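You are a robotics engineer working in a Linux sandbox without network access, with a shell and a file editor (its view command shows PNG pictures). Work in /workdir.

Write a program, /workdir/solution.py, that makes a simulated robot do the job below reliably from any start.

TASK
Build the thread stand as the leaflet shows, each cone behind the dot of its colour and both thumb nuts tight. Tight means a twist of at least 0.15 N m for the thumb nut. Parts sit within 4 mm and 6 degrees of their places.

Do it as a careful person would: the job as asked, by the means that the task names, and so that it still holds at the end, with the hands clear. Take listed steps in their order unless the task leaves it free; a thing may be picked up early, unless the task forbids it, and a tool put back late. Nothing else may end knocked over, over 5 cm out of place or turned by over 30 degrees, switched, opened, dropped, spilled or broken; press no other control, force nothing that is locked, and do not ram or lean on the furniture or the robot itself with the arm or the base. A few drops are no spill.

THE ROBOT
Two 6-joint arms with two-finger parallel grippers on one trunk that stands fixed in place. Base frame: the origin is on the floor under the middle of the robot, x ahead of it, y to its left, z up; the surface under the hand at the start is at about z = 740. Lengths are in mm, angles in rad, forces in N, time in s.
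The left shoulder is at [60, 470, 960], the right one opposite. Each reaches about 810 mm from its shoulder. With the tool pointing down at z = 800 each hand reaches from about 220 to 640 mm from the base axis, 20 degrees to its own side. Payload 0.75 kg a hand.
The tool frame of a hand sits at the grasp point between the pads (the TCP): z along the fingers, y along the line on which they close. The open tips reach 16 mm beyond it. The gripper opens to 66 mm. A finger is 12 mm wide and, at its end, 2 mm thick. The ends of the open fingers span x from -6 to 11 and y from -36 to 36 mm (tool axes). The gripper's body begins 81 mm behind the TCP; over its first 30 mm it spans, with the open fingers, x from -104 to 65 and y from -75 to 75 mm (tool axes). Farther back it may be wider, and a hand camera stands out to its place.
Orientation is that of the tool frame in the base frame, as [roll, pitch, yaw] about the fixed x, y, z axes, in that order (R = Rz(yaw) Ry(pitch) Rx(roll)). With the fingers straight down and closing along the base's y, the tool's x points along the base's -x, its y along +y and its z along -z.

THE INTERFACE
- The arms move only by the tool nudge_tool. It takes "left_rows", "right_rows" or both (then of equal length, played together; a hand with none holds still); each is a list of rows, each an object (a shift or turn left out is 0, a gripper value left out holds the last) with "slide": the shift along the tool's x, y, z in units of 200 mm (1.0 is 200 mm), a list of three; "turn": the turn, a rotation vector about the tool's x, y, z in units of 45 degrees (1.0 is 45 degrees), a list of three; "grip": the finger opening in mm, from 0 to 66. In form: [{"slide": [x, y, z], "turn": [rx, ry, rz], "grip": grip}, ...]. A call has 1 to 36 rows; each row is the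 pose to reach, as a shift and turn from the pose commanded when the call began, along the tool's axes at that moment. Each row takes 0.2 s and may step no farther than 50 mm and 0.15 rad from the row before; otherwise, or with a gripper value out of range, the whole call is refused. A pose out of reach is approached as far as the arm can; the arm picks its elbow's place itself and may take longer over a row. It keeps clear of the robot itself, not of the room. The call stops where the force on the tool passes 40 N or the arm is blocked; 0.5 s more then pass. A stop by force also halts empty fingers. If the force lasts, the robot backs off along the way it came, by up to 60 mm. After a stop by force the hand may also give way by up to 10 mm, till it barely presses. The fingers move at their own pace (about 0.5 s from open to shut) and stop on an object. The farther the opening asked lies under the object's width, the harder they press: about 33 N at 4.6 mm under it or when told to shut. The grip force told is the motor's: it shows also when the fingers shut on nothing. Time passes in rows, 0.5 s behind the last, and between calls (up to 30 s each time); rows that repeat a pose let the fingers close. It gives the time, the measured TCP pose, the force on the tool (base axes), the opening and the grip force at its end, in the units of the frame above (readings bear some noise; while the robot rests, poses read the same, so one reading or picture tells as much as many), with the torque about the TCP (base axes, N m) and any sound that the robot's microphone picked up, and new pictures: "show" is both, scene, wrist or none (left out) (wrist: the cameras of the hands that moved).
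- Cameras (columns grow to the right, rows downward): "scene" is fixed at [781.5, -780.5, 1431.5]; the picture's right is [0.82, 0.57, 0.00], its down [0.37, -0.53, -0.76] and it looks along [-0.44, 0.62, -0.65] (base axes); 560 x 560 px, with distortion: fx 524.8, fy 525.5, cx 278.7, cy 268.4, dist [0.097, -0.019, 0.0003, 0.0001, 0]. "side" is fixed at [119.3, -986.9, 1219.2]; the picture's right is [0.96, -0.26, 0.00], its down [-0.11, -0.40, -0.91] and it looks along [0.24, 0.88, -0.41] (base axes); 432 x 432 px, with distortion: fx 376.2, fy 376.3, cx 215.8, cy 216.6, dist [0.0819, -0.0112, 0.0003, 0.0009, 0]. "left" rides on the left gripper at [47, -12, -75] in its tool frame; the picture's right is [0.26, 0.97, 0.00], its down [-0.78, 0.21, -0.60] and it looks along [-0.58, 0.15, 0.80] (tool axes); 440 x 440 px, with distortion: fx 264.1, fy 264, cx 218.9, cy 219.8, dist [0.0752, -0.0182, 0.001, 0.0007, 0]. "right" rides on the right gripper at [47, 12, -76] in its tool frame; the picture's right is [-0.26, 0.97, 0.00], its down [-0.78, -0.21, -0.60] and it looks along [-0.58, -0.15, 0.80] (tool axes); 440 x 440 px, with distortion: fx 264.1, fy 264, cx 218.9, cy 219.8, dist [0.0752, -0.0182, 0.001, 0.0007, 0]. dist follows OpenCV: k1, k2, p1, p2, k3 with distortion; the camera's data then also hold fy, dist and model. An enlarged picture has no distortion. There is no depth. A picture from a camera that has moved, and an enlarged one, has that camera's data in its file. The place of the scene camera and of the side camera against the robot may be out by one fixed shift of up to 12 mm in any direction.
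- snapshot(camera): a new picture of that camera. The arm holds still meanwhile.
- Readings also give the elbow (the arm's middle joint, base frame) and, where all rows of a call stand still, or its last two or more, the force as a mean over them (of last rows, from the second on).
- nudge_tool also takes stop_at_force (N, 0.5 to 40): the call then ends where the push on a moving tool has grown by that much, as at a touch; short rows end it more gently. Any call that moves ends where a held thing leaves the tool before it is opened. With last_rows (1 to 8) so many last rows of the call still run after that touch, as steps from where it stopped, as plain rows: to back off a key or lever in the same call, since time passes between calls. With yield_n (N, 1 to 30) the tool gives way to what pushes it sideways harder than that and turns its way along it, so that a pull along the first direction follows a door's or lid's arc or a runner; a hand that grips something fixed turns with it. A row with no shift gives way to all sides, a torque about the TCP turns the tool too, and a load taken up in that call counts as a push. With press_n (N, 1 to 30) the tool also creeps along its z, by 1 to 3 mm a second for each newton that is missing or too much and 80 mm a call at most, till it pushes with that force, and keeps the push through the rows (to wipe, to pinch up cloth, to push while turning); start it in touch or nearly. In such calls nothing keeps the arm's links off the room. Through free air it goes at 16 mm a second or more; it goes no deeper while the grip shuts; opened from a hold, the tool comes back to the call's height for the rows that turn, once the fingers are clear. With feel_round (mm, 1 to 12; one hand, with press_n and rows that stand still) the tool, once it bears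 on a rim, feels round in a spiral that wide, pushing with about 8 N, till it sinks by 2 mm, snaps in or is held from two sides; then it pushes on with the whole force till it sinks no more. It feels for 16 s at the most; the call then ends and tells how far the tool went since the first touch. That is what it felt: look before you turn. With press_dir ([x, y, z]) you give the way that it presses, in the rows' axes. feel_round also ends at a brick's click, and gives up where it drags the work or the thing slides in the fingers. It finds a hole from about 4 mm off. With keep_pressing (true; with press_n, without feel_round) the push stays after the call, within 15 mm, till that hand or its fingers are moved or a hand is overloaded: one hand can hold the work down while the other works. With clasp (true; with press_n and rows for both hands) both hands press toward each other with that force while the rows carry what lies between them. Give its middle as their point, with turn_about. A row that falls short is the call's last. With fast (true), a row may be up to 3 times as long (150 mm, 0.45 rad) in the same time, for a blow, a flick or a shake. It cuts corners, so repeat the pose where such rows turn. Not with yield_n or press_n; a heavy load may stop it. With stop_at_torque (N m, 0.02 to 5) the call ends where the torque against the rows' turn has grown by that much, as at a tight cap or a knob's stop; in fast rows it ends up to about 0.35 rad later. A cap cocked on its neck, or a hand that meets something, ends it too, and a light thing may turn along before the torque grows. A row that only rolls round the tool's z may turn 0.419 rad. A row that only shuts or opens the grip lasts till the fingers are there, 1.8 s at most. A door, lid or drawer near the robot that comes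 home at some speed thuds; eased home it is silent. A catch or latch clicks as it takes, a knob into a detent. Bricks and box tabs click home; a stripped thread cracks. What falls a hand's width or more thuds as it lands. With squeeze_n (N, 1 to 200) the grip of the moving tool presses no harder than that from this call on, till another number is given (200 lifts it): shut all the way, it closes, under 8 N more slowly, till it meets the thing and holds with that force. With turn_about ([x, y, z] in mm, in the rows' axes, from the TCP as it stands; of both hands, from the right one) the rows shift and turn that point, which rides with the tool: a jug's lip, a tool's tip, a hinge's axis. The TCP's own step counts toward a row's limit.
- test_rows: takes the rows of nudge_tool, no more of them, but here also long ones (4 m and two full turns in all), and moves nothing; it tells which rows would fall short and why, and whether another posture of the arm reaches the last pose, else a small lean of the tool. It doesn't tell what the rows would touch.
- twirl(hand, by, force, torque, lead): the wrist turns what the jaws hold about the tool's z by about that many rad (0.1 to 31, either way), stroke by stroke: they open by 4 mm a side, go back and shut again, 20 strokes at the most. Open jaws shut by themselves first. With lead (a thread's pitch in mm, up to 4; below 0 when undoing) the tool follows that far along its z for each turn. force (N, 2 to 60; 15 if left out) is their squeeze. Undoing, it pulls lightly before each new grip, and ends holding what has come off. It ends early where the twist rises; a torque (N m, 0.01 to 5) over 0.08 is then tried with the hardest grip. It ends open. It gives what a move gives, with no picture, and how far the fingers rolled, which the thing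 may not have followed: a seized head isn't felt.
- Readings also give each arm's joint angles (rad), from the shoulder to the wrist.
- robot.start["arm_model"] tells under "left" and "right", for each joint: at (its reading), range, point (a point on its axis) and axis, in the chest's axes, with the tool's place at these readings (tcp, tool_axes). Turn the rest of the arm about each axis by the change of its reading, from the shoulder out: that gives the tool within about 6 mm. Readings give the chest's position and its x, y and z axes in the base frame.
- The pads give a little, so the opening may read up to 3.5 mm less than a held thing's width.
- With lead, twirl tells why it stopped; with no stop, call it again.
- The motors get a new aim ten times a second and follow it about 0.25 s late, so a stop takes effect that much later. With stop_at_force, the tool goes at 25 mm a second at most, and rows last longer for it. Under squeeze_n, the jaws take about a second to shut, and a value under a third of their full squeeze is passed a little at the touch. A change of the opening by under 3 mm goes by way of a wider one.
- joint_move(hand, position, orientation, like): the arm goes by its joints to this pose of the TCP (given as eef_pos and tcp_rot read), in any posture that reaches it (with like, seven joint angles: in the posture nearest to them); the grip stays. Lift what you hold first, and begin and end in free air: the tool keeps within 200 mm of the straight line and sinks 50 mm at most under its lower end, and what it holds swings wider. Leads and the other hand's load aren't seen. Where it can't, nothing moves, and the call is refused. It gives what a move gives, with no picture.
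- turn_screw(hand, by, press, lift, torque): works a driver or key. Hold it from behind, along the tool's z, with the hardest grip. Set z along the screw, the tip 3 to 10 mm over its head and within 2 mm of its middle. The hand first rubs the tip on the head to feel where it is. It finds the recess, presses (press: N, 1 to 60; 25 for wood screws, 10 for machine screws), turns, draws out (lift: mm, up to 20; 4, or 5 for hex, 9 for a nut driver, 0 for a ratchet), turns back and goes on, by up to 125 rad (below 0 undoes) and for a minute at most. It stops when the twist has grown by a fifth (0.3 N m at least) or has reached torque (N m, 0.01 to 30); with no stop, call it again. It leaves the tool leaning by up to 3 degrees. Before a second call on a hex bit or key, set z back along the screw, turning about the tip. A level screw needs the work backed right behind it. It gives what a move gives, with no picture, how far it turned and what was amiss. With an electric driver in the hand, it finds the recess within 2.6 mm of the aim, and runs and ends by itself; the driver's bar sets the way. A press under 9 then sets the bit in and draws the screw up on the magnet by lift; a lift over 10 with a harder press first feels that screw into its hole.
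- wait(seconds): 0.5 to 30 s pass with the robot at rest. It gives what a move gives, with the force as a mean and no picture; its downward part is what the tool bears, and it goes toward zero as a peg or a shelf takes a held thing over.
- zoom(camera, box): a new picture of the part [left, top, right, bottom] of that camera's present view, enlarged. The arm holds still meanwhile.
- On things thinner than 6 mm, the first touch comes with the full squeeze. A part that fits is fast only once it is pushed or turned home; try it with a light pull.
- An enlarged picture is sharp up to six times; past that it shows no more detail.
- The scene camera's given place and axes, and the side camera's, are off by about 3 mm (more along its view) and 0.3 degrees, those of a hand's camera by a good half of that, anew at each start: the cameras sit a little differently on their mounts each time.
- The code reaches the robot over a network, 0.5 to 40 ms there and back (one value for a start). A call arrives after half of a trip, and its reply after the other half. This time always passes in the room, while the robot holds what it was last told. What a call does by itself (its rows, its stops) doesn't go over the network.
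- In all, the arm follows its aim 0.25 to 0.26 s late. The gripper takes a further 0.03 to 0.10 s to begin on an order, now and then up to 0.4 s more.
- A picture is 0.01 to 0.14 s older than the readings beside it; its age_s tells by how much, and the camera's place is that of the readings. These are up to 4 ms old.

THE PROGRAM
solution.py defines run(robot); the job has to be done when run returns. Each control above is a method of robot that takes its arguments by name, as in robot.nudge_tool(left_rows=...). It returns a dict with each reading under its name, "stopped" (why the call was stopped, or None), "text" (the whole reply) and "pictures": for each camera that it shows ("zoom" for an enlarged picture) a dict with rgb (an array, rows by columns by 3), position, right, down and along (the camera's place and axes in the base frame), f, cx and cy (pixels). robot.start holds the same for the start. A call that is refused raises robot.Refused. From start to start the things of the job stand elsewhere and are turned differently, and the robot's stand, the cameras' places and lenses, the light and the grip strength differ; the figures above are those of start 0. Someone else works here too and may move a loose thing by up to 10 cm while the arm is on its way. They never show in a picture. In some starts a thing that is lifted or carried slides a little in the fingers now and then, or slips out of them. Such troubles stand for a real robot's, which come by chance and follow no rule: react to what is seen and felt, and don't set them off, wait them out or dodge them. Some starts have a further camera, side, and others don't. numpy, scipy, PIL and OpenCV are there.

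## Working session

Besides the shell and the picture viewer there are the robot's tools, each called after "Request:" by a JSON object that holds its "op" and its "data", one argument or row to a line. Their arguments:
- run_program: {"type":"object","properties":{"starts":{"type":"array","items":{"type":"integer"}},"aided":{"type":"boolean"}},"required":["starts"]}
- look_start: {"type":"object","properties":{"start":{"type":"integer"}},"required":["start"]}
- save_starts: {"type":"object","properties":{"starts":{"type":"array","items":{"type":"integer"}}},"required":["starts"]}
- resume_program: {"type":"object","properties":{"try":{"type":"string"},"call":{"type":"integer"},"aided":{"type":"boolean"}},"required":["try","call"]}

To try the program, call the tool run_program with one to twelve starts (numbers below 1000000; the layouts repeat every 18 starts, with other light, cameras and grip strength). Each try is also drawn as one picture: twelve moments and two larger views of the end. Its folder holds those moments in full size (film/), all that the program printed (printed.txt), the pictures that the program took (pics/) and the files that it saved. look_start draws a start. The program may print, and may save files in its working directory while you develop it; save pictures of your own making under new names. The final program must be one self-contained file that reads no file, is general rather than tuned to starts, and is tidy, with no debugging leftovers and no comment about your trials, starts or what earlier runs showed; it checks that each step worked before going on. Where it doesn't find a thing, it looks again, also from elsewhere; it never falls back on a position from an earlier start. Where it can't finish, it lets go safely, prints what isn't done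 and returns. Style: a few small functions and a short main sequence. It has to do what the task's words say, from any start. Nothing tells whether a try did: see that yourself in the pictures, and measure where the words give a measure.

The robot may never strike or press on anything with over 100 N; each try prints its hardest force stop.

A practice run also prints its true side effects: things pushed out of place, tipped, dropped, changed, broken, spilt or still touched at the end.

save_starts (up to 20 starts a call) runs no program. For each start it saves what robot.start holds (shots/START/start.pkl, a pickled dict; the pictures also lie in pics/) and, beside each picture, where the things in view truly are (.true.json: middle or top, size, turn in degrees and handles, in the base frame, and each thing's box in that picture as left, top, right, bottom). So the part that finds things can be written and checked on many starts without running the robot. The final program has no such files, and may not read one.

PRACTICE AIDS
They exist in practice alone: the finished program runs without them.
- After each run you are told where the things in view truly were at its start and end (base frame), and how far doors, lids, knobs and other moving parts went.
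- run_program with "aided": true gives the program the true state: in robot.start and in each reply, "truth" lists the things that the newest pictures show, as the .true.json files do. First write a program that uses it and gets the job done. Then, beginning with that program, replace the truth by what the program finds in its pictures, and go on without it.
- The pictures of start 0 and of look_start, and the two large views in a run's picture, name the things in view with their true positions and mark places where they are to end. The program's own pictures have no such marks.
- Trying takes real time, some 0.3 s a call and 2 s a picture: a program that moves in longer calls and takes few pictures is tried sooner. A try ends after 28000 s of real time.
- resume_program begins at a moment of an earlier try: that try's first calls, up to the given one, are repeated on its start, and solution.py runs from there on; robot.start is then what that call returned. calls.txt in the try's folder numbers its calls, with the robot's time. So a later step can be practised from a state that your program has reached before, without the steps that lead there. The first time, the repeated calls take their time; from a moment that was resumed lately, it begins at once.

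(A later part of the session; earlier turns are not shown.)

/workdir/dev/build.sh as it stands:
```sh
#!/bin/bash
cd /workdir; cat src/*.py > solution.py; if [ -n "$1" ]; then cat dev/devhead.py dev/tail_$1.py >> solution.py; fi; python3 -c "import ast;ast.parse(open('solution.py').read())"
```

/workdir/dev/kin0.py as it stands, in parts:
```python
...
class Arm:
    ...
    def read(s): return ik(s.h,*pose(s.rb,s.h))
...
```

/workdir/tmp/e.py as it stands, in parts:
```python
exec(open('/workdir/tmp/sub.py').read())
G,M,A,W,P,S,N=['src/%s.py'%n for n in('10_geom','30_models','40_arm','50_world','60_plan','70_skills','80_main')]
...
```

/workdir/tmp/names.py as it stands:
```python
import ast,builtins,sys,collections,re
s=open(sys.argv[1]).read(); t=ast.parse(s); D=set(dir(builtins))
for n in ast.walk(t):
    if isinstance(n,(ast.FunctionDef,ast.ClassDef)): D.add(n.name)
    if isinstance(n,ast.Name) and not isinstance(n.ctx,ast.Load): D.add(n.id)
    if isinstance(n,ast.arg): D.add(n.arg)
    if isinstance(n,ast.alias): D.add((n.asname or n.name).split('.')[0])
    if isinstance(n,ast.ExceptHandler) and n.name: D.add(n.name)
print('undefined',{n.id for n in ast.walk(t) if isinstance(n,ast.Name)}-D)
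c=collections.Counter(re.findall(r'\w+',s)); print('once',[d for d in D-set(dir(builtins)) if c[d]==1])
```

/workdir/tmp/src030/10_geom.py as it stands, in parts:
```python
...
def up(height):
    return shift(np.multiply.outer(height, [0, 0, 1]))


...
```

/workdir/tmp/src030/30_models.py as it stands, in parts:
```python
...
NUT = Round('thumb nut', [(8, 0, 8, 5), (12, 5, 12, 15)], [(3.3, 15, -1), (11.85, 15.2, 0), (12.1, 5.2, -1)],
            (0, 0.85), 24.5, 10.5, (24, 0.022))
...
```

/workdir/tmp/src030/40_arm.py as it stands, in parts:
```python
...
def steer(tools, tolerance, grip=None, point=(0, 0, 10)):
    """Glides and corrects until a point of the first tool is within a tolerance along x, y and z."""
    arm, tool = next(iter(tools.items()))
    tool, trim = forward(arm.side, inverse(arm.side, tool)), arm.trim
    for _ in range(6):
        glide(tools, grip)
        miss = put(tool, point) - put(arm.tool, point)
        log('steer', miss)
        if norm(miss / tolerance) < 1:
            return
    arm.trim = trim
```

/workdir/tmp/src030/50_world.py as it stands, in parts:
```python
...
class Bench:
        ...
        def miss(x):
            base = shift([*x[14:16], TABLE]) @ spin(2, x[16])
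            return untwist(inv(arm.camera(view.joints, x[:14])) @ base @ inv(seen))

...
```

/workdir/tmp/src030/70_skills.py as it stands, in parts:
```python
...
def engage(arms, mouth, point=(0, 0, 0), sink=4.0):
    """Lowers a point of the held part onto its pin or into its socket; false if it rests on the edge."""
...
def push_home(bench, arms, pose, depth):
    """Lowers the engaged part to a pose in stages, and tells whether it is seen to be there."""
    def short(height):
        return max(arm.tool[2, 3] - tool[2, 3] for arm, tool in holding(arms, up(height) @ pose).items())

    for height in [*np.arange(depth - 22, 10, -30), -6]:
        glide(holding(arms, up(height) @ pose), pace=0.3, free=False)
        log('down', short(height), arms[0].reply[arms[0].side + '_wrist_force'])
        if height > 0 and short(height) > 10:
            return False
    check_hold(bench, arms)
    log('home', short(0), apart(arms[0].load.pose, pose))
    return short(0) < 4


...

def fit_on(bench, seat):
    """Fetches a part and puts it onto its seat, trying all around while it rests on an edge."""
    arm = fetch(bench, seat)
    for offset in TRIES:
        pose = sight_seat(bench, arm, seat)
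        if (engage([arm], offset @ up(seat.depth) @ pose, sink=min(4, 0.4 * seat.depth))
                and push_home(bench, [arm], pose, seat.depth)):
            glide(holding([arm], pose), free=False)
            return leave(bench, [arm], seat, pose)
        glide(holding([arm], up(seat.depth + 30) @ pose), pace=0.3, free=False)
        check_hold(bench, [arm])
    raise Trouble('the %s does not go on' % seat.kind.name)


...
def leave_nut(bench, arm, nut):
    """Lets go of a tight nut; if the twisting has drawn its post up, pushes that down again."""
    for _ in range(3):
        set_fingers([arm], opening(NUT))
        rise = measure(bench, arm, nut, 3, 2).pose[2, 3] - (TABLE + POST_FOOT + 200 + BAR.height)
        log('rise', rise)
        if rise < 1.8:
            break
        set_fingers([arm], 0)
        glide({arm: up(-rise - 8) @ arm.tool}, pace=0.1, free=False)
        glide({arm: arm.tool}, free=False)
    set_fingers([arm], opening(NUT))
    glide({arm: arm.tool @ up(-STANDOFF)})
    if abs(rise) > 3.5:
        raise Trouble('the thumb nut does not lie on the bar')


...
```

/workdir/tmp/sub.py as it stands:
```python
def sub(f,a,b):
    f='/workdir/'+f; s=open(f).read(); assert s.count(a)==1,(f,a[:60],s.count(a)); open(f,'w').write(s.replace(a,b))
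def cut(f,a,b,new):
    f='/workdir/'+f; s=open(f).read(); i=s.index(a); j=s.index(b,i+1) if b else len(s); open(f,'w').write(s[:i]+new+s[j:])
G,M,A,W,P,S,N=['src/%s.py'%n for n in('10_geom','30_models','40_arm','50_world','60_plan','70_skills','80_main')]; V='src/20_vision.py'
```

```bash
cd /workdir && cat > tmp/e1.py <<'E'
exec(open('/workdir/tmp/sub.py').read())
sub(A,'''    """Glides and corrects until a point of the first tool is within a tolerance along x, y and z."""''',
'''    """Glides and corrects until a point of the first tool is within a tolerance or the tool rests on something."""''')
sub(A,'''        if norm(miss / tolerance) < 1:
            return
''','''        if norm(miss / tolerance) < 1:
            return
        if miss[2] < -5 and arm.reply[arm.side + '_wrist_force'][2] > 13:
            break
''')
sub(S,'''    return short(0) < 4
''','''    return short(0) < min(4, depth / 2)
''')
sub(S,'''        if (engage([arm], offset @ up(seat.depth) @ pose, sink=min(4, 0.4 * seat.depth))
                and push_home(bench, [arm], pose, seat.depth)):
''','''        if slide_on(bench, arm, seat, pose, offset):
''')
sub(S,'''def fit_on(bench, seat):''','''def slide_on(bench, arm, seat, pose, offset):
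    """Whether the held part goes onto its seat. A nut sinks so little that either sign of it counts."""
    engaged = engage([arm], offset @ up(seat.depth) @ pose, sink=min(4, 0.4 * seat.depth))
    if seat.kind is NUT:
        return push_home(bench, [arm], pose, seat.depth) or engaged
    return engaged and push_home(bench, [arm], pose, seat.depth)


def fit_on(bench, seat):''')
sub(S,'''    if abs(rise) > 3.5:''','''    if not -2.7 < rise < 3.5:''')
E
python3 tmp/e1.py; grep -n -A32 "seat thumb nut" runs/030_start115/out.txt | tail -1;  grep -E "rise|nut z|stroke" runs/030_start115/out.txt | tail -24; grep -B16 "rise 5.07" runs/030_start115/out.txt | cut -c1-100
```

```text
1054-2207 1911s steer [-0.1 -0.3 4. ]
2141 1838s stroke 0.06 2.76 23.90 24.20 None
2146 1845s nut z 0.63
2149 1850s stroke inf 2.10 23.20 24.30 None
2154 1858s nut z 0.07
2168 1872s rise -0.13
2218 1924s stroke 0.04 2.78 23.90 24.30 None
2223 1931s nut z 5.76
2225 1936s stroke 0.03 2.77 23.20 24.40 None
2230 1944s nut z 4.48
2232 1948s stroke 0.05 2.77 23.90 24.10 None
2237 1956s nut z 4.50
2239 1960s stroke 0.04 2.77 23.90 24.00 None
2244 1968s nut z 3.48
2246 1972s stroke 0.03 2.77 23.20 24.00 None
2251 1979s nut z 2.59
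2253 1984s stroke 0.04 2.78 23.90 23.80 None
2258 1991s nut z 1.72
2260 1996s stroke 0.04 2.77 23.60 24.10 None
2266 2003s nut z 0.89
2269 2008s stroke inf 2.07 23.20 23.90 None
2276 2017s nut z 4.04
2294 2035s rise 5.07
2299 2040s rise 2.46
2304 2045s rise 0.20
2276 2017s nut z 4.04
2279 2020s proof -0.01 0.14 -2.69 23.60
2280 2021s proof -0.01 0.05 -2.67 23.60
2281 2022s proof -0.01 0.07 -2.65 23.60
2282 2023s proof -0.01 0.09 -2.62 23.60
2283 2024s proof -0.01 0.14 -2.60 23.20
2284 2026s proof -0.01 0.11 -2.58 23.20
2285 2027s proof -0.01 0.15 -2.55 23.20
2286 2028s proof -0.01 0.14 -2.53 23.20
2287 2029s proof -0.01 0.18 -2.51 23.20
2288 2030s proof -0.01 0.18 -2.48 23.20
2289 2031s proof -0.01 0.21 -2.46 23.20
2290 2032s proof -0.01 0.21 -2.44 23.20
2291 2033s proof -0.01 0.19 -2.41 23.20
2292 2034s proof -0.01 0.20 -2.39 23.20
2294 2035s measure thumb nut right 0.61 108 [-0.3 -0.3 1. ] 1.51
2294 2035s rise 5.07
```

```bash
cd /workdir && grep -l CRASH runs/02[5-9]*/out.txt runs/030*/out.txt; dev/build.sh f && python3 tmp/names.py solution.py | head; cp -r src tmp/src031
```

```text
runs/025_start23/out.txt
runs/025_start25/out.txt
runs/025_start28/out.txt
runs/025_start32/out.txt
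runs/025_start34/out.txt
runs/025_start35/out.txt
runs/025_start36/out.txt
runs/025_start38/out.txt
runs/025_start39/out.txt
runs/025_start40/out.txt
runs/025_start42/out.txt
runs/025_start44/out.txt
undefined set()
once ['__getattr__', '__post_init__', 'WHICH']
```

Request:
{"op": "run_program", "data": {
  "starts": [130,131,132,133,134,135,136,137,138,139,140,141]
}}

```text
start 130: the program ran to its end; ended at 1005 s after 906 calls; force stops 0; side effects: none; picture: runs/031_start130/film.png
truly, at the start (base frame, mm): thread stand base middle [438.0, 75.0, 790.0], turned -90.0 degrees; cone dish middle [302.0, -323.0, 755.0], turned -90.0 degrees; cone holder middle [498.0, 592.0, 760.0], turned 162.0 degrees; yellow overlock cone middle [528.0, 443.0, 802.0], turned -90.0 degrees; cone dish middle [302.0, -213.0, 755.0], turned -90.0 degrees; cone holder middle [394.0, 535.0, 760.0], turned 91.0 degrees; green overlock cone middle [528.0, 333.0, 802.0], turned -90.0 degrees; cone dish middle [399.0, -323.0, 755.0], turned -90.0 degrees; cone holder middle [311.0, 304.0, 766.0], turned -45.0 degrees; red overlock cone middle [440.0, 443.0, 802.0], turned -90.0 degrees; cone dish middle [624.0, -320.0, 749.0], turned -51.0 degrees; cone holder middle [652.0, 398.0, 760.0], turned -144.0 degrees; blue overlock cone middle [437.0, 304.0, 802.0], turned 167.0 degrees; thread guide bar middle [298.0, 64.0, 764.0], turned -96.0 degrees; square post middle [528.0, -218.0, 856.0], turned -90.0 degrees; square post middle [528.0, -318.0, 856.0], turned -90.0 degrees
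truly, at the end (base frame, mm): thread stand base middle [438.0, 75.0, 790.0], turned -90.0 degrees; cone dish middle [449.0, 38.0, 765.0], turned 139.0 degrees; cone holder middle [450.0, 183.0, 794.0], turned 173.0 degrees; yellow overlock cone middle [450.0, 182.0, 815.0], turned -112.0 degrees; cone dish middle [450.0, 184.0, 765.0], turned -165.0 degrees; cone holder middle [450.0, 111.0, 794.0], turned -7.0 degrees; green overlock cone middle [449.0, 111.0, 815.0], turned -115.0 degrees; cone dish middle [450.0, 111.0, 765.0], turned -133.0 degrees; cone holder middle [450.0, -35.0, 794.0], turned 99.0 degrees; red overlock cone middle [450.0, 39.0, 815.0], turned -133.0 degrees; cone dish middle [449.0, -36.0, 765.0], turned -53.0 degrees; cone holder middle [449.0, 39.0, 794.0], turned 170.0 degrees; blue overlock cone middle [451.0, -36.0, 815.0], turned 137.0 degrees; thread guide bar middle [449.0, 76.0, 960.0], turned -90.0 degrees; square post middle [449.0, 235.0, 866.0], turned -2.0 degrees; square post middle [449.0, -86.0, 867.0], turned -92.0 degrees
The thread stand is built.

start 131: the program ran to its end; ended at 1201 s after 1218 calls; force stops 0; side effects: none; picture: runs/031_start131/film.png
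truly, at the start (base frame, mm): thread stand base middle [462.0, 57.0, 790.0], turned -87.0 degrees; cone dish middle [302.0, -323.0, 755.0], turned -90.0 degrees; cone holder middle [362.0, 543.0, 760.0], turned 80.0 degrees; yellow overlock cone middle [528.0, 443.0, 802.0], turned -90.0 degrees; cone dish middle [369.0, -447.0, 749.0], turned 75.0 degrees; cone holder middle [288.0, 443.0, 766.0], turned -90.0 degrees; green overlock cone middle [528.0, 333.0, 802.0], turned -90.0 degrees; cone dish middle [702.0, -265.0, 749.0], turned 26.0 degrees; cone holder middle [329.0, 336.0, 766.0], turned -84.0 degrees; red overlock cone middle [440.0, 443.0, 802.0], turned -90.0 degrees; cone dish middle [470.0, -337.0, 755.0], turned 2.0 degrees; cone holder middle [360.0, 443.0, 766.0], turned -90.0 degrees; blue overlock cone middle [440.0, 333.0, 802.0], turned -90.0 degrees; thread guide bar middle [278.0, 49.0, 764.0], turned -97.0 degrees; square post middle [528.0, -218.0, 856.0], turned -90.0 degrees; square post middle [528.0, -318.0, 856.0], turned -90.0 degrees
truly, at the end (base frame, mm): thread stand base middle [454.0, 54.0, 790.0], turned -90.0 degrees; cone dish middle [465.0, 17.0, 765.0], turned 136.0 degrees; cone holder middle [465.0, 163.0, 794.0], turned 38.0 degrees; yellow overlock cone middle [465.0, 162.0, 815.0], turned -130.0 degrees; cone dish middle [464.0, -56.0, 765.0], turned -3.0 degrees; cone holder middle [465.0, 90.0, 794.0], turned -126.0 degrees; green overlock cone middle [466.0, 89.0, 815.0], turned -116.0 degrees; cone dish middle [466.0, 163.0, 765.0], turned 114.0 degrees; cone holder middle [464.0, -55.0, 794.0], turned 100.0 degrees; red overlock cone middle [465.0, 15.0, 815.0], turned -134.0 degrees; cone dish middle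 [464.0, 90.0, 765.0], turned -70.0 degrees; cone holder middle [465.0, 17.0, 794.0], turned -131.0 degrees; blue overlock cone middle [464.0, -56.0, 815.0], turned 71.0 degrees; thread guide bar middle [466.0, 53.0, 960.0], turned -90.0 degrees; square post middle [465.0, 214.0, 866.0], turned -3.0 degrees; square post middle [464.0, -107.0, 866.0], turned -93.0 degrees
The thread stand is built.

start 132: the program ran to its end; ended at 1012 s after 942 calls; force stops 0; side effects: none; picture: runs/031_start132/film.png
truly, at the start (base frame, mm): thread stand base middle [459.0, 60.0, 790.0], turned -90.0 degrees; cone dish middle [302.0, -323.0, 755.0], turned -90.0 degrees; cone holder middle [289.0, 341.0, 766.0], turned -87.0 degrees; yellow overlock cone middle [524.0, 463.0, 802.0], turned -87.0 degrees; cone dish middle [302.0, -213.0, 755.0], turned -90.0 degrees; cone holder middle [376.0, 549.0, 760.0], turned -149.0 degrees; green overlock cone middle [529.0, 353.0, 802.0], turned -87.0 degrees; cone dish middle [450.0, -305.0, 755.0], turned -121.0 degrees; cone holder middle [316.0, 413.0, 766.0], turned -81.0 degrees; red overlock cone middle [441.0, 433.0, 802.0], turned -164.0 degrees; cone dish middle [399.0, -213.0, 755.0], turned -90.0 degrees; cone holder middle [651.0, 348.0, 760.0], turned -175.0 degrees; blue overlock cone middle [441.0, 348.0, 802.0], turned -87.0 degrees; thread guide bar middle [250.0, 79.0, 764.0], turned -88.0 degrees; square post middle [528.0, -218.0, 856.0], turned -90.0 degrees; square post middle [528.0, -318.0, 856.0], turned -90.0 degrees
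truly, at the end (base frame, mm): thread stand base middle [453.0, 58.0, 790.0], turned -92.0 degrees; cone dish middle [460.0, -51.0, 765.0], turned 162.0 degrees; cone holder middle [460.0, -51.0, 794.0], turned 47.0 degrees; yellow overlock cone middle [468.0, 169.0, 815.0], turned -119.0 degrees; cone dish middle [466.0, 94.0, 765.0], turned -67.0 degrees; cone holder middle [468.0, 168.0, 794.0], turned 146.0 degrees; green overlock cone middle [467.0, 94.0, 815.0], turned -120.0 degrees; cone dish middle [463.0, 21.0, 765.0], turned 44.0 degrees; cone holder middle [466.0, 94.0, 794.0], turned -119.0 degrees; red overlock cone middle [465.0, 20.0, 815.0], turned 146.0 degrees; cone dish middle [469.0, 167.0, 765.0], turned -30.0 degrees; cone holder middle [463.0, 21.0, 794.0], turned 152.0 degrees; blue overlock cone middle [461.0, -51.0, 815.0], turned 24.0 degrees; thread guide bar middle [465.0, 58.0, 960.0], turned -92.0 degrees; square post middle [470.0, 218.0, 866.0], turned -5.0 degrees; square post middle [459.0, -102.0, 866.0], turned -95.0 degrees
The thread stand is built.

start 133: the program ran to its end; ended at 1093 s after 1072 calls; force stops 0; side effects: none; picture: runs/031_start133/film.png
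truly, at the start (base frame, mm): thread stand base middle [449.0, 119.0, 790.0], turned -91.0 degrees; cone dish middle [302.0, -273.0, 755.0], turned -90.0 degrees; cone holder middle [288.0, 388.0, 766.0], turned -92.0 degrees; yellow overlock cone middle [531.0, 491.0, 802.0], turned -92.0 degrees; cone dish middle [711.0, -213.0, 749.0], turned -8.0 degrees; cone holder middle [291.0, 498.0, 766.0], turned -92.0 degrees; green overlock cone middle [528.0, 381.0, 802.0], turned -92.0 degrees; cone dish middle [346.0, -425.0, 749.0], turned -94.0 degrees; cone holder middle [360.0, 386.0, 766.0], turned -92.0 degrees; red overlock cone middle [443.0, 494.0, 802.0], turned -92.0 degrees; cone dish middle [399.0, -163.0, 755.0], turned -90.0 degrees; cone holder middle [464.0, 578.0, 760.0], turned 43.0 degrees; blue overlock cone middle [440.0, 384.0, 802.0], turned -92.0 degrees; thread guide bar middle [284.0, 98.0, 764.0], turned -89.0 degrees; square post middle [528.0, -168.0, 856.0], turned -90.0 degrees; square post middle [528.0, -268.0, 856.0], turned -90.0 degrees
truly, at the end (base frame, mm): thread stand base middle [428.0, 98.0, 790.0], turned -96.0 degrees; cone dish middle [443.0, 132.0, 765.0], turned -127.0 degrees; cone holder middle [435.0, 60.0, 794.0], turned -121.0 degrees; yellow overlock cone middle [451.0, 207.0, 815.0], turned -118.0 degrees; cone dish middle [435.0, 60.0, 765.0], turned 26.0 degrees; cone holder middle [444.0, 133.0, 794.0], turned -134.0 degrees; green overlock cone middle [445.0, 133.0, 815.0], turned -121.0 degrees; cone dish middle [426.0, -12.0, 765.0], turned 69.0 degrees; cone holder middle [427.0, -12.0, 794.0], turned -138.0 degrees; red overlock cone middle [436.0, 59.0, 815.0], turned -145.0 degrees; cone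 dish middle [451.0, 205.0, 765.0], turned -104.0 degrees; cone holder middle [451.0, 206.0, 794.0], turned 106.0 degrees; blue overlock cone middle [426.0, -10.0, 815.0], turned 7.0 degrees; thread guide bar middle [440.0, 97.0, 960.0], turned -96.0 degrees; square post middle [457.0, 256.0, 866.0], turned -9.0 degrees; square post middle [421.0, -63.0, 866.0], turned -9.0 degrees
The thread stand is built.

start 134: the program ran to its end; ended at 1300 s after 1351 calls; force stops 0; side effects: none; picture: runs/031_start134/film.png
truly, at the start (base frame, mm): thread stand base middle [470.0, 2.0, 790.0], turned -95.0 degrees; cone dish middle [352.0, -373.0, 755.0], turned -90.0 degrees; cone holder middle [345.0, 283.0, 766.0], turned -89.0 degrees; yellow overlock cone middle [584.0, 396.0, 802.0], turned -89.0 degrees; cone dish middle [454.0, -254.0, 755.0], turned -62.0 degrees; cone holder middle [695.0, 263.0, 760.0], turned -77.0 degrees; green overlock cone middle [585.0, 286.0, 802.0], turned -89.0 degrees; cone dish middle [783.0, -420.0, 749.0], turned 156.0 degrees; cone holder middle [417.0, 283.0, 766.0], turned -89.0 degrees; red overlock cone middle [479.0, 417.0, 802.0], turned 65.0 degrees; cone dish middle [470.0, -357.0, 755.0], turned 109.0 degrees; cone holder middle [394.0, 424.0, 766.0], turned -46.0 degrees; blue overlock cone middle [497.0, 285.0, 802.0], turned -89.0 degrees; thread guide bar middle [324.0, -1.0, 764.0], turned -84.0 degrees; square post middle [578.0, -268.0, 856.0], turned -90.0 degrees; square post middle [578.0, -368.0, 856.0], turned -90.0 degrees
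truly, at the end (base frame, mm): thread stand base middle [470.0, 2.0, 790.0], turned -95.0 degrees; cone dish middle [477.0, -36.0, 765.0], turned -71.0 degrees; cone holder middle [477.0, -35.0, 794.0], turned 114.0 degrees; yellow overlock cone middle [493.0, 109.0, 815.0], turned -105.0 degrees; cone dish middle [491.0, 110.0, 765.0], turned 15.0 degrees; cone holder middle [485.0, 37.0, 794.0], turned -49.0 degrees; green overlock cone middle [486.0, 37.0, 815.0], turned 103.0 degrees; cone dish middle [470.0, -108.0, 765.0], turned 105.0 degrees; cone holder middle [470.0, -108.0, 794.0], turned -120.0 degrees; red overlock cone middle [478.0, -36.0, 815.0], turned 174.0 degrees; cone dish middle [485.0, 37.0, 765.0], turned -138.0 degrees; cone holder middle [491.0, 110.0, 794.0], turned -102.0 degrees; blue overlock cone middle [469.0, -107.0, 815.0], turned 131.0 degrees; thread guide bar middle [480.0, 1.0, 960.0], turned -96.0 degrees; square post middle [496.0, 160.0, 866.0], turned -8.0 degrees; square post middle [465.0, -158.0, 866.0], turned -98.0 degrees
The thread stand is built.

start 135: the program ran to its end; ended at 1093 s after 1272 calls; force stops 0; side effects: none; picture: runs/031_start135/film.png
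truly, at the start (base frame, mm): thread stand base middle [375.0, 3.0, 790.0], turned 99.0 degrees; cone dish middle [316.0, -381.0, 755.0], turned -42.0 degrees; cone holder middle [238.0, 283.0, 766.0], turned -90.0 degrees; yellow overlock cone middle [478.0, 393.0, 802.0], turned -90.0 degrees; cone dish middle [252.0, -263.0, 755.0], turned -90.0 degrees; cone holder middle [316.0, 395.0, 766.0], turned -177.0 degrees; green overlock cone middle [478.0, 283.0, 802.0], turned -90.0 degrees; cone dish middle [609.0, -438.0, 749.0], turned 112.0 degrees; cone holder middle [400.0, 486.0, 760.0], turned -112.0 degrees; red overlock cone middle [390.0, 393.0, 802.0], turned -90.0 degrees; cone dish middle [349.0, -263.0, 755.0], turned -90.0 degrees; cone holder middle [576.0, 364.0, 760.0], turned -175.0 degrees; blue overlock cone middle [390.0, 283.0, 802.0], turned -90.0 degrees; thread guide bar middle [229.0, 20.0, 764.0], turned -87.0 degrees; square post middle [478.0, -268.0, 856.0], turned -90.0 degrees; square post middle [478.0, -368.0, 856.0], turned -90.0 degrees
truly, at the end (base frame, mm): thread stand base middle [375.0, 3.0, 790.0], turned 99.0 degrees; cone dish middle [371.0, -34.0, 765.0], turned -48.0 degrees; cone holder middle [382.0, -107.0, 794.0], turned 47.0 degrees; yellow overlock cone middle [381.0, -107.0, 815.0], turned 20.0 degrees; cone dish middle [358.0, 37.0, 765.0], turned 53.0 degrees; cone holder middle [371.0, -35.0, 794.0], turned 125.0 degrees; green overlock cone middle [372.0, -36.0, 815.0], turned -107.0 degrees; cone dish middle [383.0, -107.0, 765.0], turned 163.0 degrees; cone holder middle [346.0, 110.0, 794.0], turned 151.0 degrees; red overlock cone middle [359.0, 35.0, 815.0], turned -127.0 degrees; cone dish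 middle [347.0, 110.0, 765.0], turned 146.0 degrees; cone holder middle [358.0, 37.0, 794.0], turned 149.0 degrees; blue overlock cone middle [346.0, 111.0, 815.0], turned -119.0 degrees; thread guide bar middle [334.0, -6.0, 926.0], turned -71.0 degrees; square post middle [352.0, 145.0, 821.0], turned -46.0 degrees; square post middle [388.0, -155.0, 866.0], turned -81.0 degrees
Stopped: the thumb nut is not where it was. Not done: thumb nut, thumb nut.

start 136: the program ran to its end; ended at 967 s after 906 calls; force stops 0; side effects: none; picture: runs/031_start136/film.png
truly, at the start (base frame, mm): thread stand base middle [459.0, 110.0, 790.0], turned -90.0 degrees; cone dish middle [302.0, -273.0, 755.0], turned -90.0 degrees; cone holder middle [327.0, 356.0, 766.0], turned 142.0 degrees; yellow overlock cone middle [521.0, 486.0, 802.0], turned -89.0 degrees; cone dish middle [424.0, -412.0, 749.0], turned -39.0 degrees; cone holder middle [281.0, 483.0, 766.0], turned -89.0 degrees; green overlock cone middle [530.0, 361.0, 802.0], turned -156.0 degrees; cone dish middle [399.0, -273.0, 755.0], turned -90.0 degrees; cone holder middle [430.0, 602.0, 760.0], turned 145.0 degrees; red overlock cone middle [433.0, 485.0, 802.0], turned -89.0 degrees; cone dish middle [400.0, -139.0, 755.0], turned -74.0 degrees; cone holder middle [360.0, 448.0, 766.0], turned 41.0 degrees; blue overlock cone middle [435.0, 375.0, 802.0], turned -89.0 degrees; thread guide bar middle [278.0, 107.0, 764.0], turned -94.0 degrees; square post middle [528.0, -168.0, 856.0], turned -90.0 degrees; square post middle [528.0, -268.0, 856.0], turned -90.0 degrees
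truly, at the end (base frame, mm): thread stand base middle [437.0, 89.0, 790.0], turned -96.0 degrees; cone dish middle [444.0, 52.0, 765.0], turned -125.0 degrees; cone holder middle [437.0, -21.0, 794.0], turned -11.0 degrees; yellow overlock cone middle [458.0, 197.0, 815.0], turned -116.0 degrees; cone dish middle [437.0, -21.0, 765.0], turned 12.0 degrees; cone holder middle [452.0, 124.0, 794.0], turned -133.0 degrees; green overlock cone middle [452.0, 123.0, 815.0], turned -177.0 degrees; cone dish middle [452.0, 124.0, 765.0], turned -96.0 degrees; cone holder middle [459.0, 197.0, 794.0], turned 92.0 degrees; red overlock cone middle [446.0, 52.0, 815.0], turned -142.0 degrees; cone dish middle [459.0, 197.0, 765.0], turned -101.0 degrees; cone holder middle [444.0, 52.0, 794.0], turned 2.0 degrees; blue overlock cone middle [438.0, -20.0, 815.0], turned 82.0 degrees; thread guide bar middle [448.0, 88.0, 960.0], turned -96.0 degrees; square post middle [465.0, 248.0, 866.0], turned -8.0 degrees; square post middle [431.0, -72.0, 866.0], turned -9.0 degrees
The thread stand is built.

start 137: the program ran to its end; ended at 949 s after 900 calls; force stops 0; side effects: none; picture: runs/031_start137/film.png
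truly, at the start (base frame, mm): thread stand base middle [388.0, 56.0, 790.0], turned -95.0 degrees; cone dish middle [345.0, -314.0, 755.0], turned 33.0 degrees; cone holder middle [245.0, 340.0, 766.0], turned -91.0 degrees; yellow overlock cone middle [486.0, 448.0, 802.0], turned -91.0 degrees; cone dish middle [252.0, -213.0, 755.0], turned -90.0 degrees; cone holder middle [246.0, 450.0, 766.0], turned -91.0 degrees; green overlock cone middle [485.0, 338.0, 802.0], turned -91.0 degrees; cone dish middle [589.0, -248.0, 749.0], turned 113.0 degrees; cone holder middle [317.0, 340.0, 766.0], turned -91.0 degrees; red overlock cone middle [398.0, 449.0, 802.0], turned -91.0 degrees; cone dish middle [349.0, -213.0, 755.0], turned -90.0 degrees; cone holder middle [436.0, 545.0, 760.0], turned -119.0 degrees; blue overlock cone middle [397.0, 339.0, 802.0], turned -91.0 degrees; thread guide bar middle [255.0, 56.0, 764.0], turned -95.0 degrees; square post middle [478.0, -218.0, 856.0], turned -90.0 degrees; square post middle [478.0, -318.0, 856.0], turned -90.0 degrees
truly, at the end (base frame, mm): thread stand base middle [388.0, 56.0, 790.0], turned -95.0 degrees; cone dish middle [391.0, -54.0, 765.0], turned 58.0 degrees; cone holder middle [396.0, 20.0, 794.0], turned -102.0 degrees; yellow overlock cone middle [408.0, 165.0, 815.0], turned -142.0 degrees; cone dish middle [402.0, 92.0, 765.0], turned -153.0 degrees; cone holder middle [402.0, 92.0, 794.0], turned -132.0 degrees; green overlock cone middle [402.0, 91.0, 815.0], turned -123.0 degrees; cone dish middle [396.0, 18.0, 765.0], turned 168.0 degrees; cone holder middle [391.0, -54.0, 794.0], turned -137.0 degrees; red overlock cone middle [397.0, 20.0, 815.0], turned -144.0 degrees; cone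 dish middle [408.0, 165.0, 765.0], turned -111.0 degrees; cone holder middle [408.0, 165.0, 794.0], turned 167.0 degrees; blue overlock cone middle [392.0, -54.0, 815.0], turned 24.0 degrees; thread guide bar middle [400.0, 57.0, 960.0], turned -95.0 degrees; square post middle [412.0, 215.0, 866.0], turned -7.0 degrees; square post middle [386.0, -104.0, 866.0], turned -7.0 degrees
The thread stand is built.

start 138: the program ran to its end; ended at 1052 s after 982 calls; force stops 0; side effects: none; picture: runs/031_start138/film.png
truly, at the start (base frame, mm): thread stand base middle [431.0, 76.0, 790.0], turned -90.0 degrees; cone dish middle [363.0, -462.0, 749.0], turned -111.0 degrees; cone holder middle [294.0, 352.0, 766.0], turned -92.0 degrees; yellow overlock cone middle [537.0, 431.0, 802.0], turned -150.0 degrees; cone dish middle [302.0, -213.0, 755.0], turned -90.0 degrees; cone holder middle [297.0, 462.0, 766.0], turned -92.0 degrees; green overlock cone middle [534.0, 344.0, 802.0], turned -92.0 degrees; cone dish middle [321.0, -333.0, 755.0], turned -164.0 degrees; cone holder middle [366.0, 350.0, 766.0], turned -92.0 degrees; red overlock cone middle [449.0, 457.0, 802.0], turned -92.0 degrees; cone dish middle [423.0, -315.0, 755.0], turned -61.0 degrees; cone holder middle [369.0, 459.0, 766.0], turned -92.0 degrees; blue overlock cone middle [446.0, 347.0, 802.0], turned -92.0 degrees; thread guide bar middle [263.0, 82.0, 764.0], turned -97.0 degrees; square post middle [528.0, -218.0, 856.0], turned -90.0 degrees; square post middle [528.0, -318.0, 856.0], turned -90.0 degrees
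truly, at the end (base frame, mm): thread stand base middle [431.0, 76.0, 790.0], turned -90.0 degrees; cone dish middle [441.0, -35.0, 765.0], turned -70.0 degrees; cone holder middle [441.0, 39.0, 794.0], turned -108.0 degrees; yellow overlock cone middle [443.0, 185.0, 815.0], turned -179.0 degrees; cone dish middle [443.0, 184.0, 765.0], turned -49.0 degrees; cone holder middle [443.0, 185.0, 794.0], turned -128.0 degrees; green overlock cone middle [441.0, 113.0, 815.0], turned -126.0 degrees; cone dish middle [441.0, 39.0, 765.0], turned 57.0 degrees; cone holder middle [441.0, -35.0, 794.0], turned 120.0 degrees; red overlock cone middle [440.0, 40.0, 815.0], turned -138.0 degrees; cone dish middle [442.0, 112.0, 765.0], turned -18.0 degrees; cone holder middle [442.0, 111.0, 794.0], turned -113.0 degrees; blue overlock cone middle [443.0, -36.0, 815.0], turned -120.0 degrees; thread guide bar middle [441.0, 76.0, 960.0], turned -91.0 degrees; square post middle [442.0, 236.0, 866.0], turned -3.0 degrees; square post middle [440.0, -85.0, 866.0], turned -93.0 degrees
The thread stand is built.

start 139: the program ran to its end; ended at 1040 s after 960 calls; force stops 0; side effects: none; picture: runs/031_start139/film.png
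truly, at the start (base frame, mm): thread stand base middle [388.0, 68.0, 790.0], turned -91.0 degrees; cone dish middle [331.0, -442.0, 749.0], turned -140.0 degrees; cone holder middle [238.0, 333.0, 766.0], turned -90.0 degrees; yellow overlock cone middle [478.0, 443.0, 802.0], turned -90.0 degrees; cone dish middle [252.0, -213.0, 755.0], turned -90.0 degrees; cone holder middle [308.0, 329.0, 766.0], turned -171.0 degrees; green overlock cone middle [486.0, 350.0, 802.0], turned 1.0 degrees; cone dish middle [317.0, -306.0, 755.0], turned -70.0 degrees; cone holder middle [570.0, 450.0, 760.0], turned 105.0 degrees; red overlock cone middle [387.0, 470.0, 802.0], turned 134.0 degrees; cone dish middle [645.0, -197.0, 749.0], turned 118.0 degrees; cone holder middle [318.0, 592.0, 760.0], turned 6.0 degrees; blue overlock cone middle [390.0, 333.0, 802.0], turned -90.0 degrees; thread guide bar middle [282.0, 53.0, 764.0], turned -90.0 degrees; square post middle [478.0, -218.0, 856.0], turned -90.0 degrees; square post middle [478.0, -318.0, 856.0], turned -90.0 degrees
truly, at the end (base frame, mm): thread stand base middle [388.0, 68.0, 790.0], turned -91.0 degrees; cone dish middle [396.0, -41.0, 765.0], turned -95.0 degrees; cone holder middle [398.0, 32.0, 794.0], turned 167.0 degrees; yellow overlock cone middle [402.0, 176.0, 815.0], turned -142.0 degrees; cone dish middle [400.0, 177.0, 765.0], turned 130.0 degrees; cone holder middle [397.0, -41.0, 794.0], turned 130.0 degrees; green overlock cone middle [400.0, 104.0, 815.0], turned -29.0 degrees; cone dish middle [398.0, 31.0, 765.0], turned -43.0 degrees; cone holder middle [400.0, 104.0, 794.0], turned 67.0 degrees; red overlock cone middle [398.0, 33.0, 815.0], turned 73.0 degrees; cone dish middle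 [399.0, 105.0, 765.0], turned 128.0 degrees; cone holder middle [401.0, 177.0, 794.0], turned -11.0 degrees; blue overlock cone middle [397.0, -42.0, 815.0], turned 105.0 degrees; thread guide bar middle [398.0, 68.0, 960.0], turned -91.0 degrees; square post middle [401.0, 228.0, 866.0], turned -3.0 degrees; square post middle [396.0, -92.0, 866.0], turned -4.0 degrees
The thread stand is built.

start 140: the program ran to its end; ended at 1050 s after 990 calls; force stops 0; side effects: none; picture: runs/031_start140/film.png
truly, at the start (base frame, mm): thread stand base middle [409.0, 10.0, 790.0], turned -90.0 degrees; cone dish middle [252.0, -373.0, 755.0], turned -90.0 degrees; cone holder middle [312.0, 185.0, 760.0], turned 179.0 degrees; yellow overlock cone middle [286.0, 531.0, 802.0], turned -7.0 degrees; cone dish middle [252.0, -263.0, 755.0], turned -90.0 degrees; cone holder middle [256.0, 293.0, 766.0], turned -7.0 degrees; green overlock cone middle [395.0, 517.0, 802.0], turned -7.0 degrees; cone dish middle [357.0, -323.0, 755.0], turned -178.0 degrees; cone holder middle [374.0, 350.0, 766.0], turned -7.0 degrees; red overlock cone middle [259.0, 450.0, 802.0], turned 158.0 degrees; cone dish middle [684.0, -297.0, 749.0], turned 45.0 degrees; cone holder middle [336.0, 499.0, 766.0], turned 12.0 degrees; blue overlock cone middle [384.0, 429.0, 802.0], turned -7.0 degrees; thread guide bar middle [237.0, 29.0, 764.0], turned -89.0 degrees; square post middle [478.0, -268.0, 856.0], turned -90.0 degrees; square post middle [478.0, -368.0, 856.0], turned -90.0 degrees
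truly, at the end (base frame, mm): thread stand base middle [409.0, 10.0, 790.0], turned -90.0 degrees; cone dish middle [421.0, -100.0, 765.0], turned -75.0 degrees; cone holder middle [420.0, -100.0, 794.0], turned -8.0 degrees; yellow overlock cone middle [420.0, 118.0, 815.0], turned -74.0 degrees; cone dish middle [420.0, 119.0, 765.0], turned -30.0 degrees; cone holder middle [420.0, -26.0, 794.0], turned 34.0 degrees; green overlock cone middle [419.0, 45.0, 815.0], turned -66.0 degrees; cone dish middle [421.0, 46.0, 765.0], turned 15.0 degrees; cone holder middle [420.0, 46.0, 794.0], turned -97.0 degrees; red overlock cone middle [421.0, -25.0, 815.0], turned 86.0 degrees; cone dish middle [420.0, -27.0, 765.0], turned -84.0 degrees; blue overlock cone middle [419.0, -100.0, 815.0], turned 144.0 degrees; thread guide bar middle [421.0, 11.0, 960.0], turned -90.0 degrees; square post middle [420.0, 170.0, 866.0], turned -3.0 degrees; square post middle [420.0, -150.0, 866.0], turned -93.0 degrees; bobbin middle [372.0, 10.0, 761.0], turned 153.0 degrees
The thread stand is built.

start 141: the program ran to its end; ended at 959 s after 870 calls; force stops 0; side effects: none; picture: runs/031_start141/film.png
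truly, at the start (base frame, mm): thread stand base middle [408.0, 108.0, 790.0], turned 84.0 degrees; cone dish middle [423.0, -426.0, 749.0], turned 15.0 degrees; cone holder middle [240.0, 379.0, 766.0], turned -90.0 degrees; yellow overlock cone middle [480.0, 487.0, 802.0], turned -90.0 degrees; cone dish middle [308.0, -260.0, 755.0], turned 95.0 degrees; cone holder middle [240.0, 489.0, 766.0], turned -90.0 degrees; green overlock cone middle [478.0, 396.0, 802.0], turned 132.0 degrees; cone dish middle [627.0, -207.0, 749.0], turned -72.0 degrees; cone holder middle [312.0, 378.0, 766.0], turned -90.0 degrees; red overlock cone middle [392.0, 488.0, 802.0], turned -90.0 degrees; cone dish middle [353.0, -142.0, 755.0], turned 21.0 degrees; cone holder middle [312.0, 488.0, 766.0], turned -90.0 degrees; blue overlock cone middle [392.0, 378.0, 802.0], turned -90.0 degrees; thread guide bar middle [235.0, 109.0, 764.0], turned -97.0 degrees; square post middle [478.0, -168.0, 856.0], turned -90.0 degrees; square post middle [478.0, -268.0, 856.0], turned -90.0 degrees
truly, at the end (base frame, mm): thread stand base middle [408.0, 108.0, 790.0], turned 84.0 degrees; cone dish middle [386.0, 0.0, 765.0], turned 59.0 degrees; cone holder middle [394.0, 73.0, 794.0], turned -118.0 degrees; yellow overlock cone middle [388.0, 0.0, 815.0], turned -143.0 degrees; cone dish middle [400.0, 146.0, 765.0], turned 133.0 degrees; cone holder middle [408.0, 218.0, 794.0], turned -134.0 degrees; green overlock cone middle [394.0, 73.0, 815.0], turned 96.0 degrees; cone dish middle [393.0, 72.0, 765.0], turned -88.0 degrees; cone holder middle [386.0, 0.0, 794.0], turned -105.0 degrees; red overlock cone middle [400.0, 145.0, 815.0], turned -130.0 degrees; cone dish middle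 [408.0, 218.0, 765.0], turned -105.0 degrees; cone holder middle [401.0, 146.0, 794.0], turned -178.0 degrees; blue overlock cone middle [408.0, 219.0, 815.0], turned -109.0 degrees; thread guide bar middle [397.0, 110.0, 960.0], turned -96.0 degrees; square post middle [413.0, 269.0, 866.0], turned -8.0 degrees; square post middle [381.0, -50.0, 867.0], turned -9.0 degrees
The thread stand is built.
```

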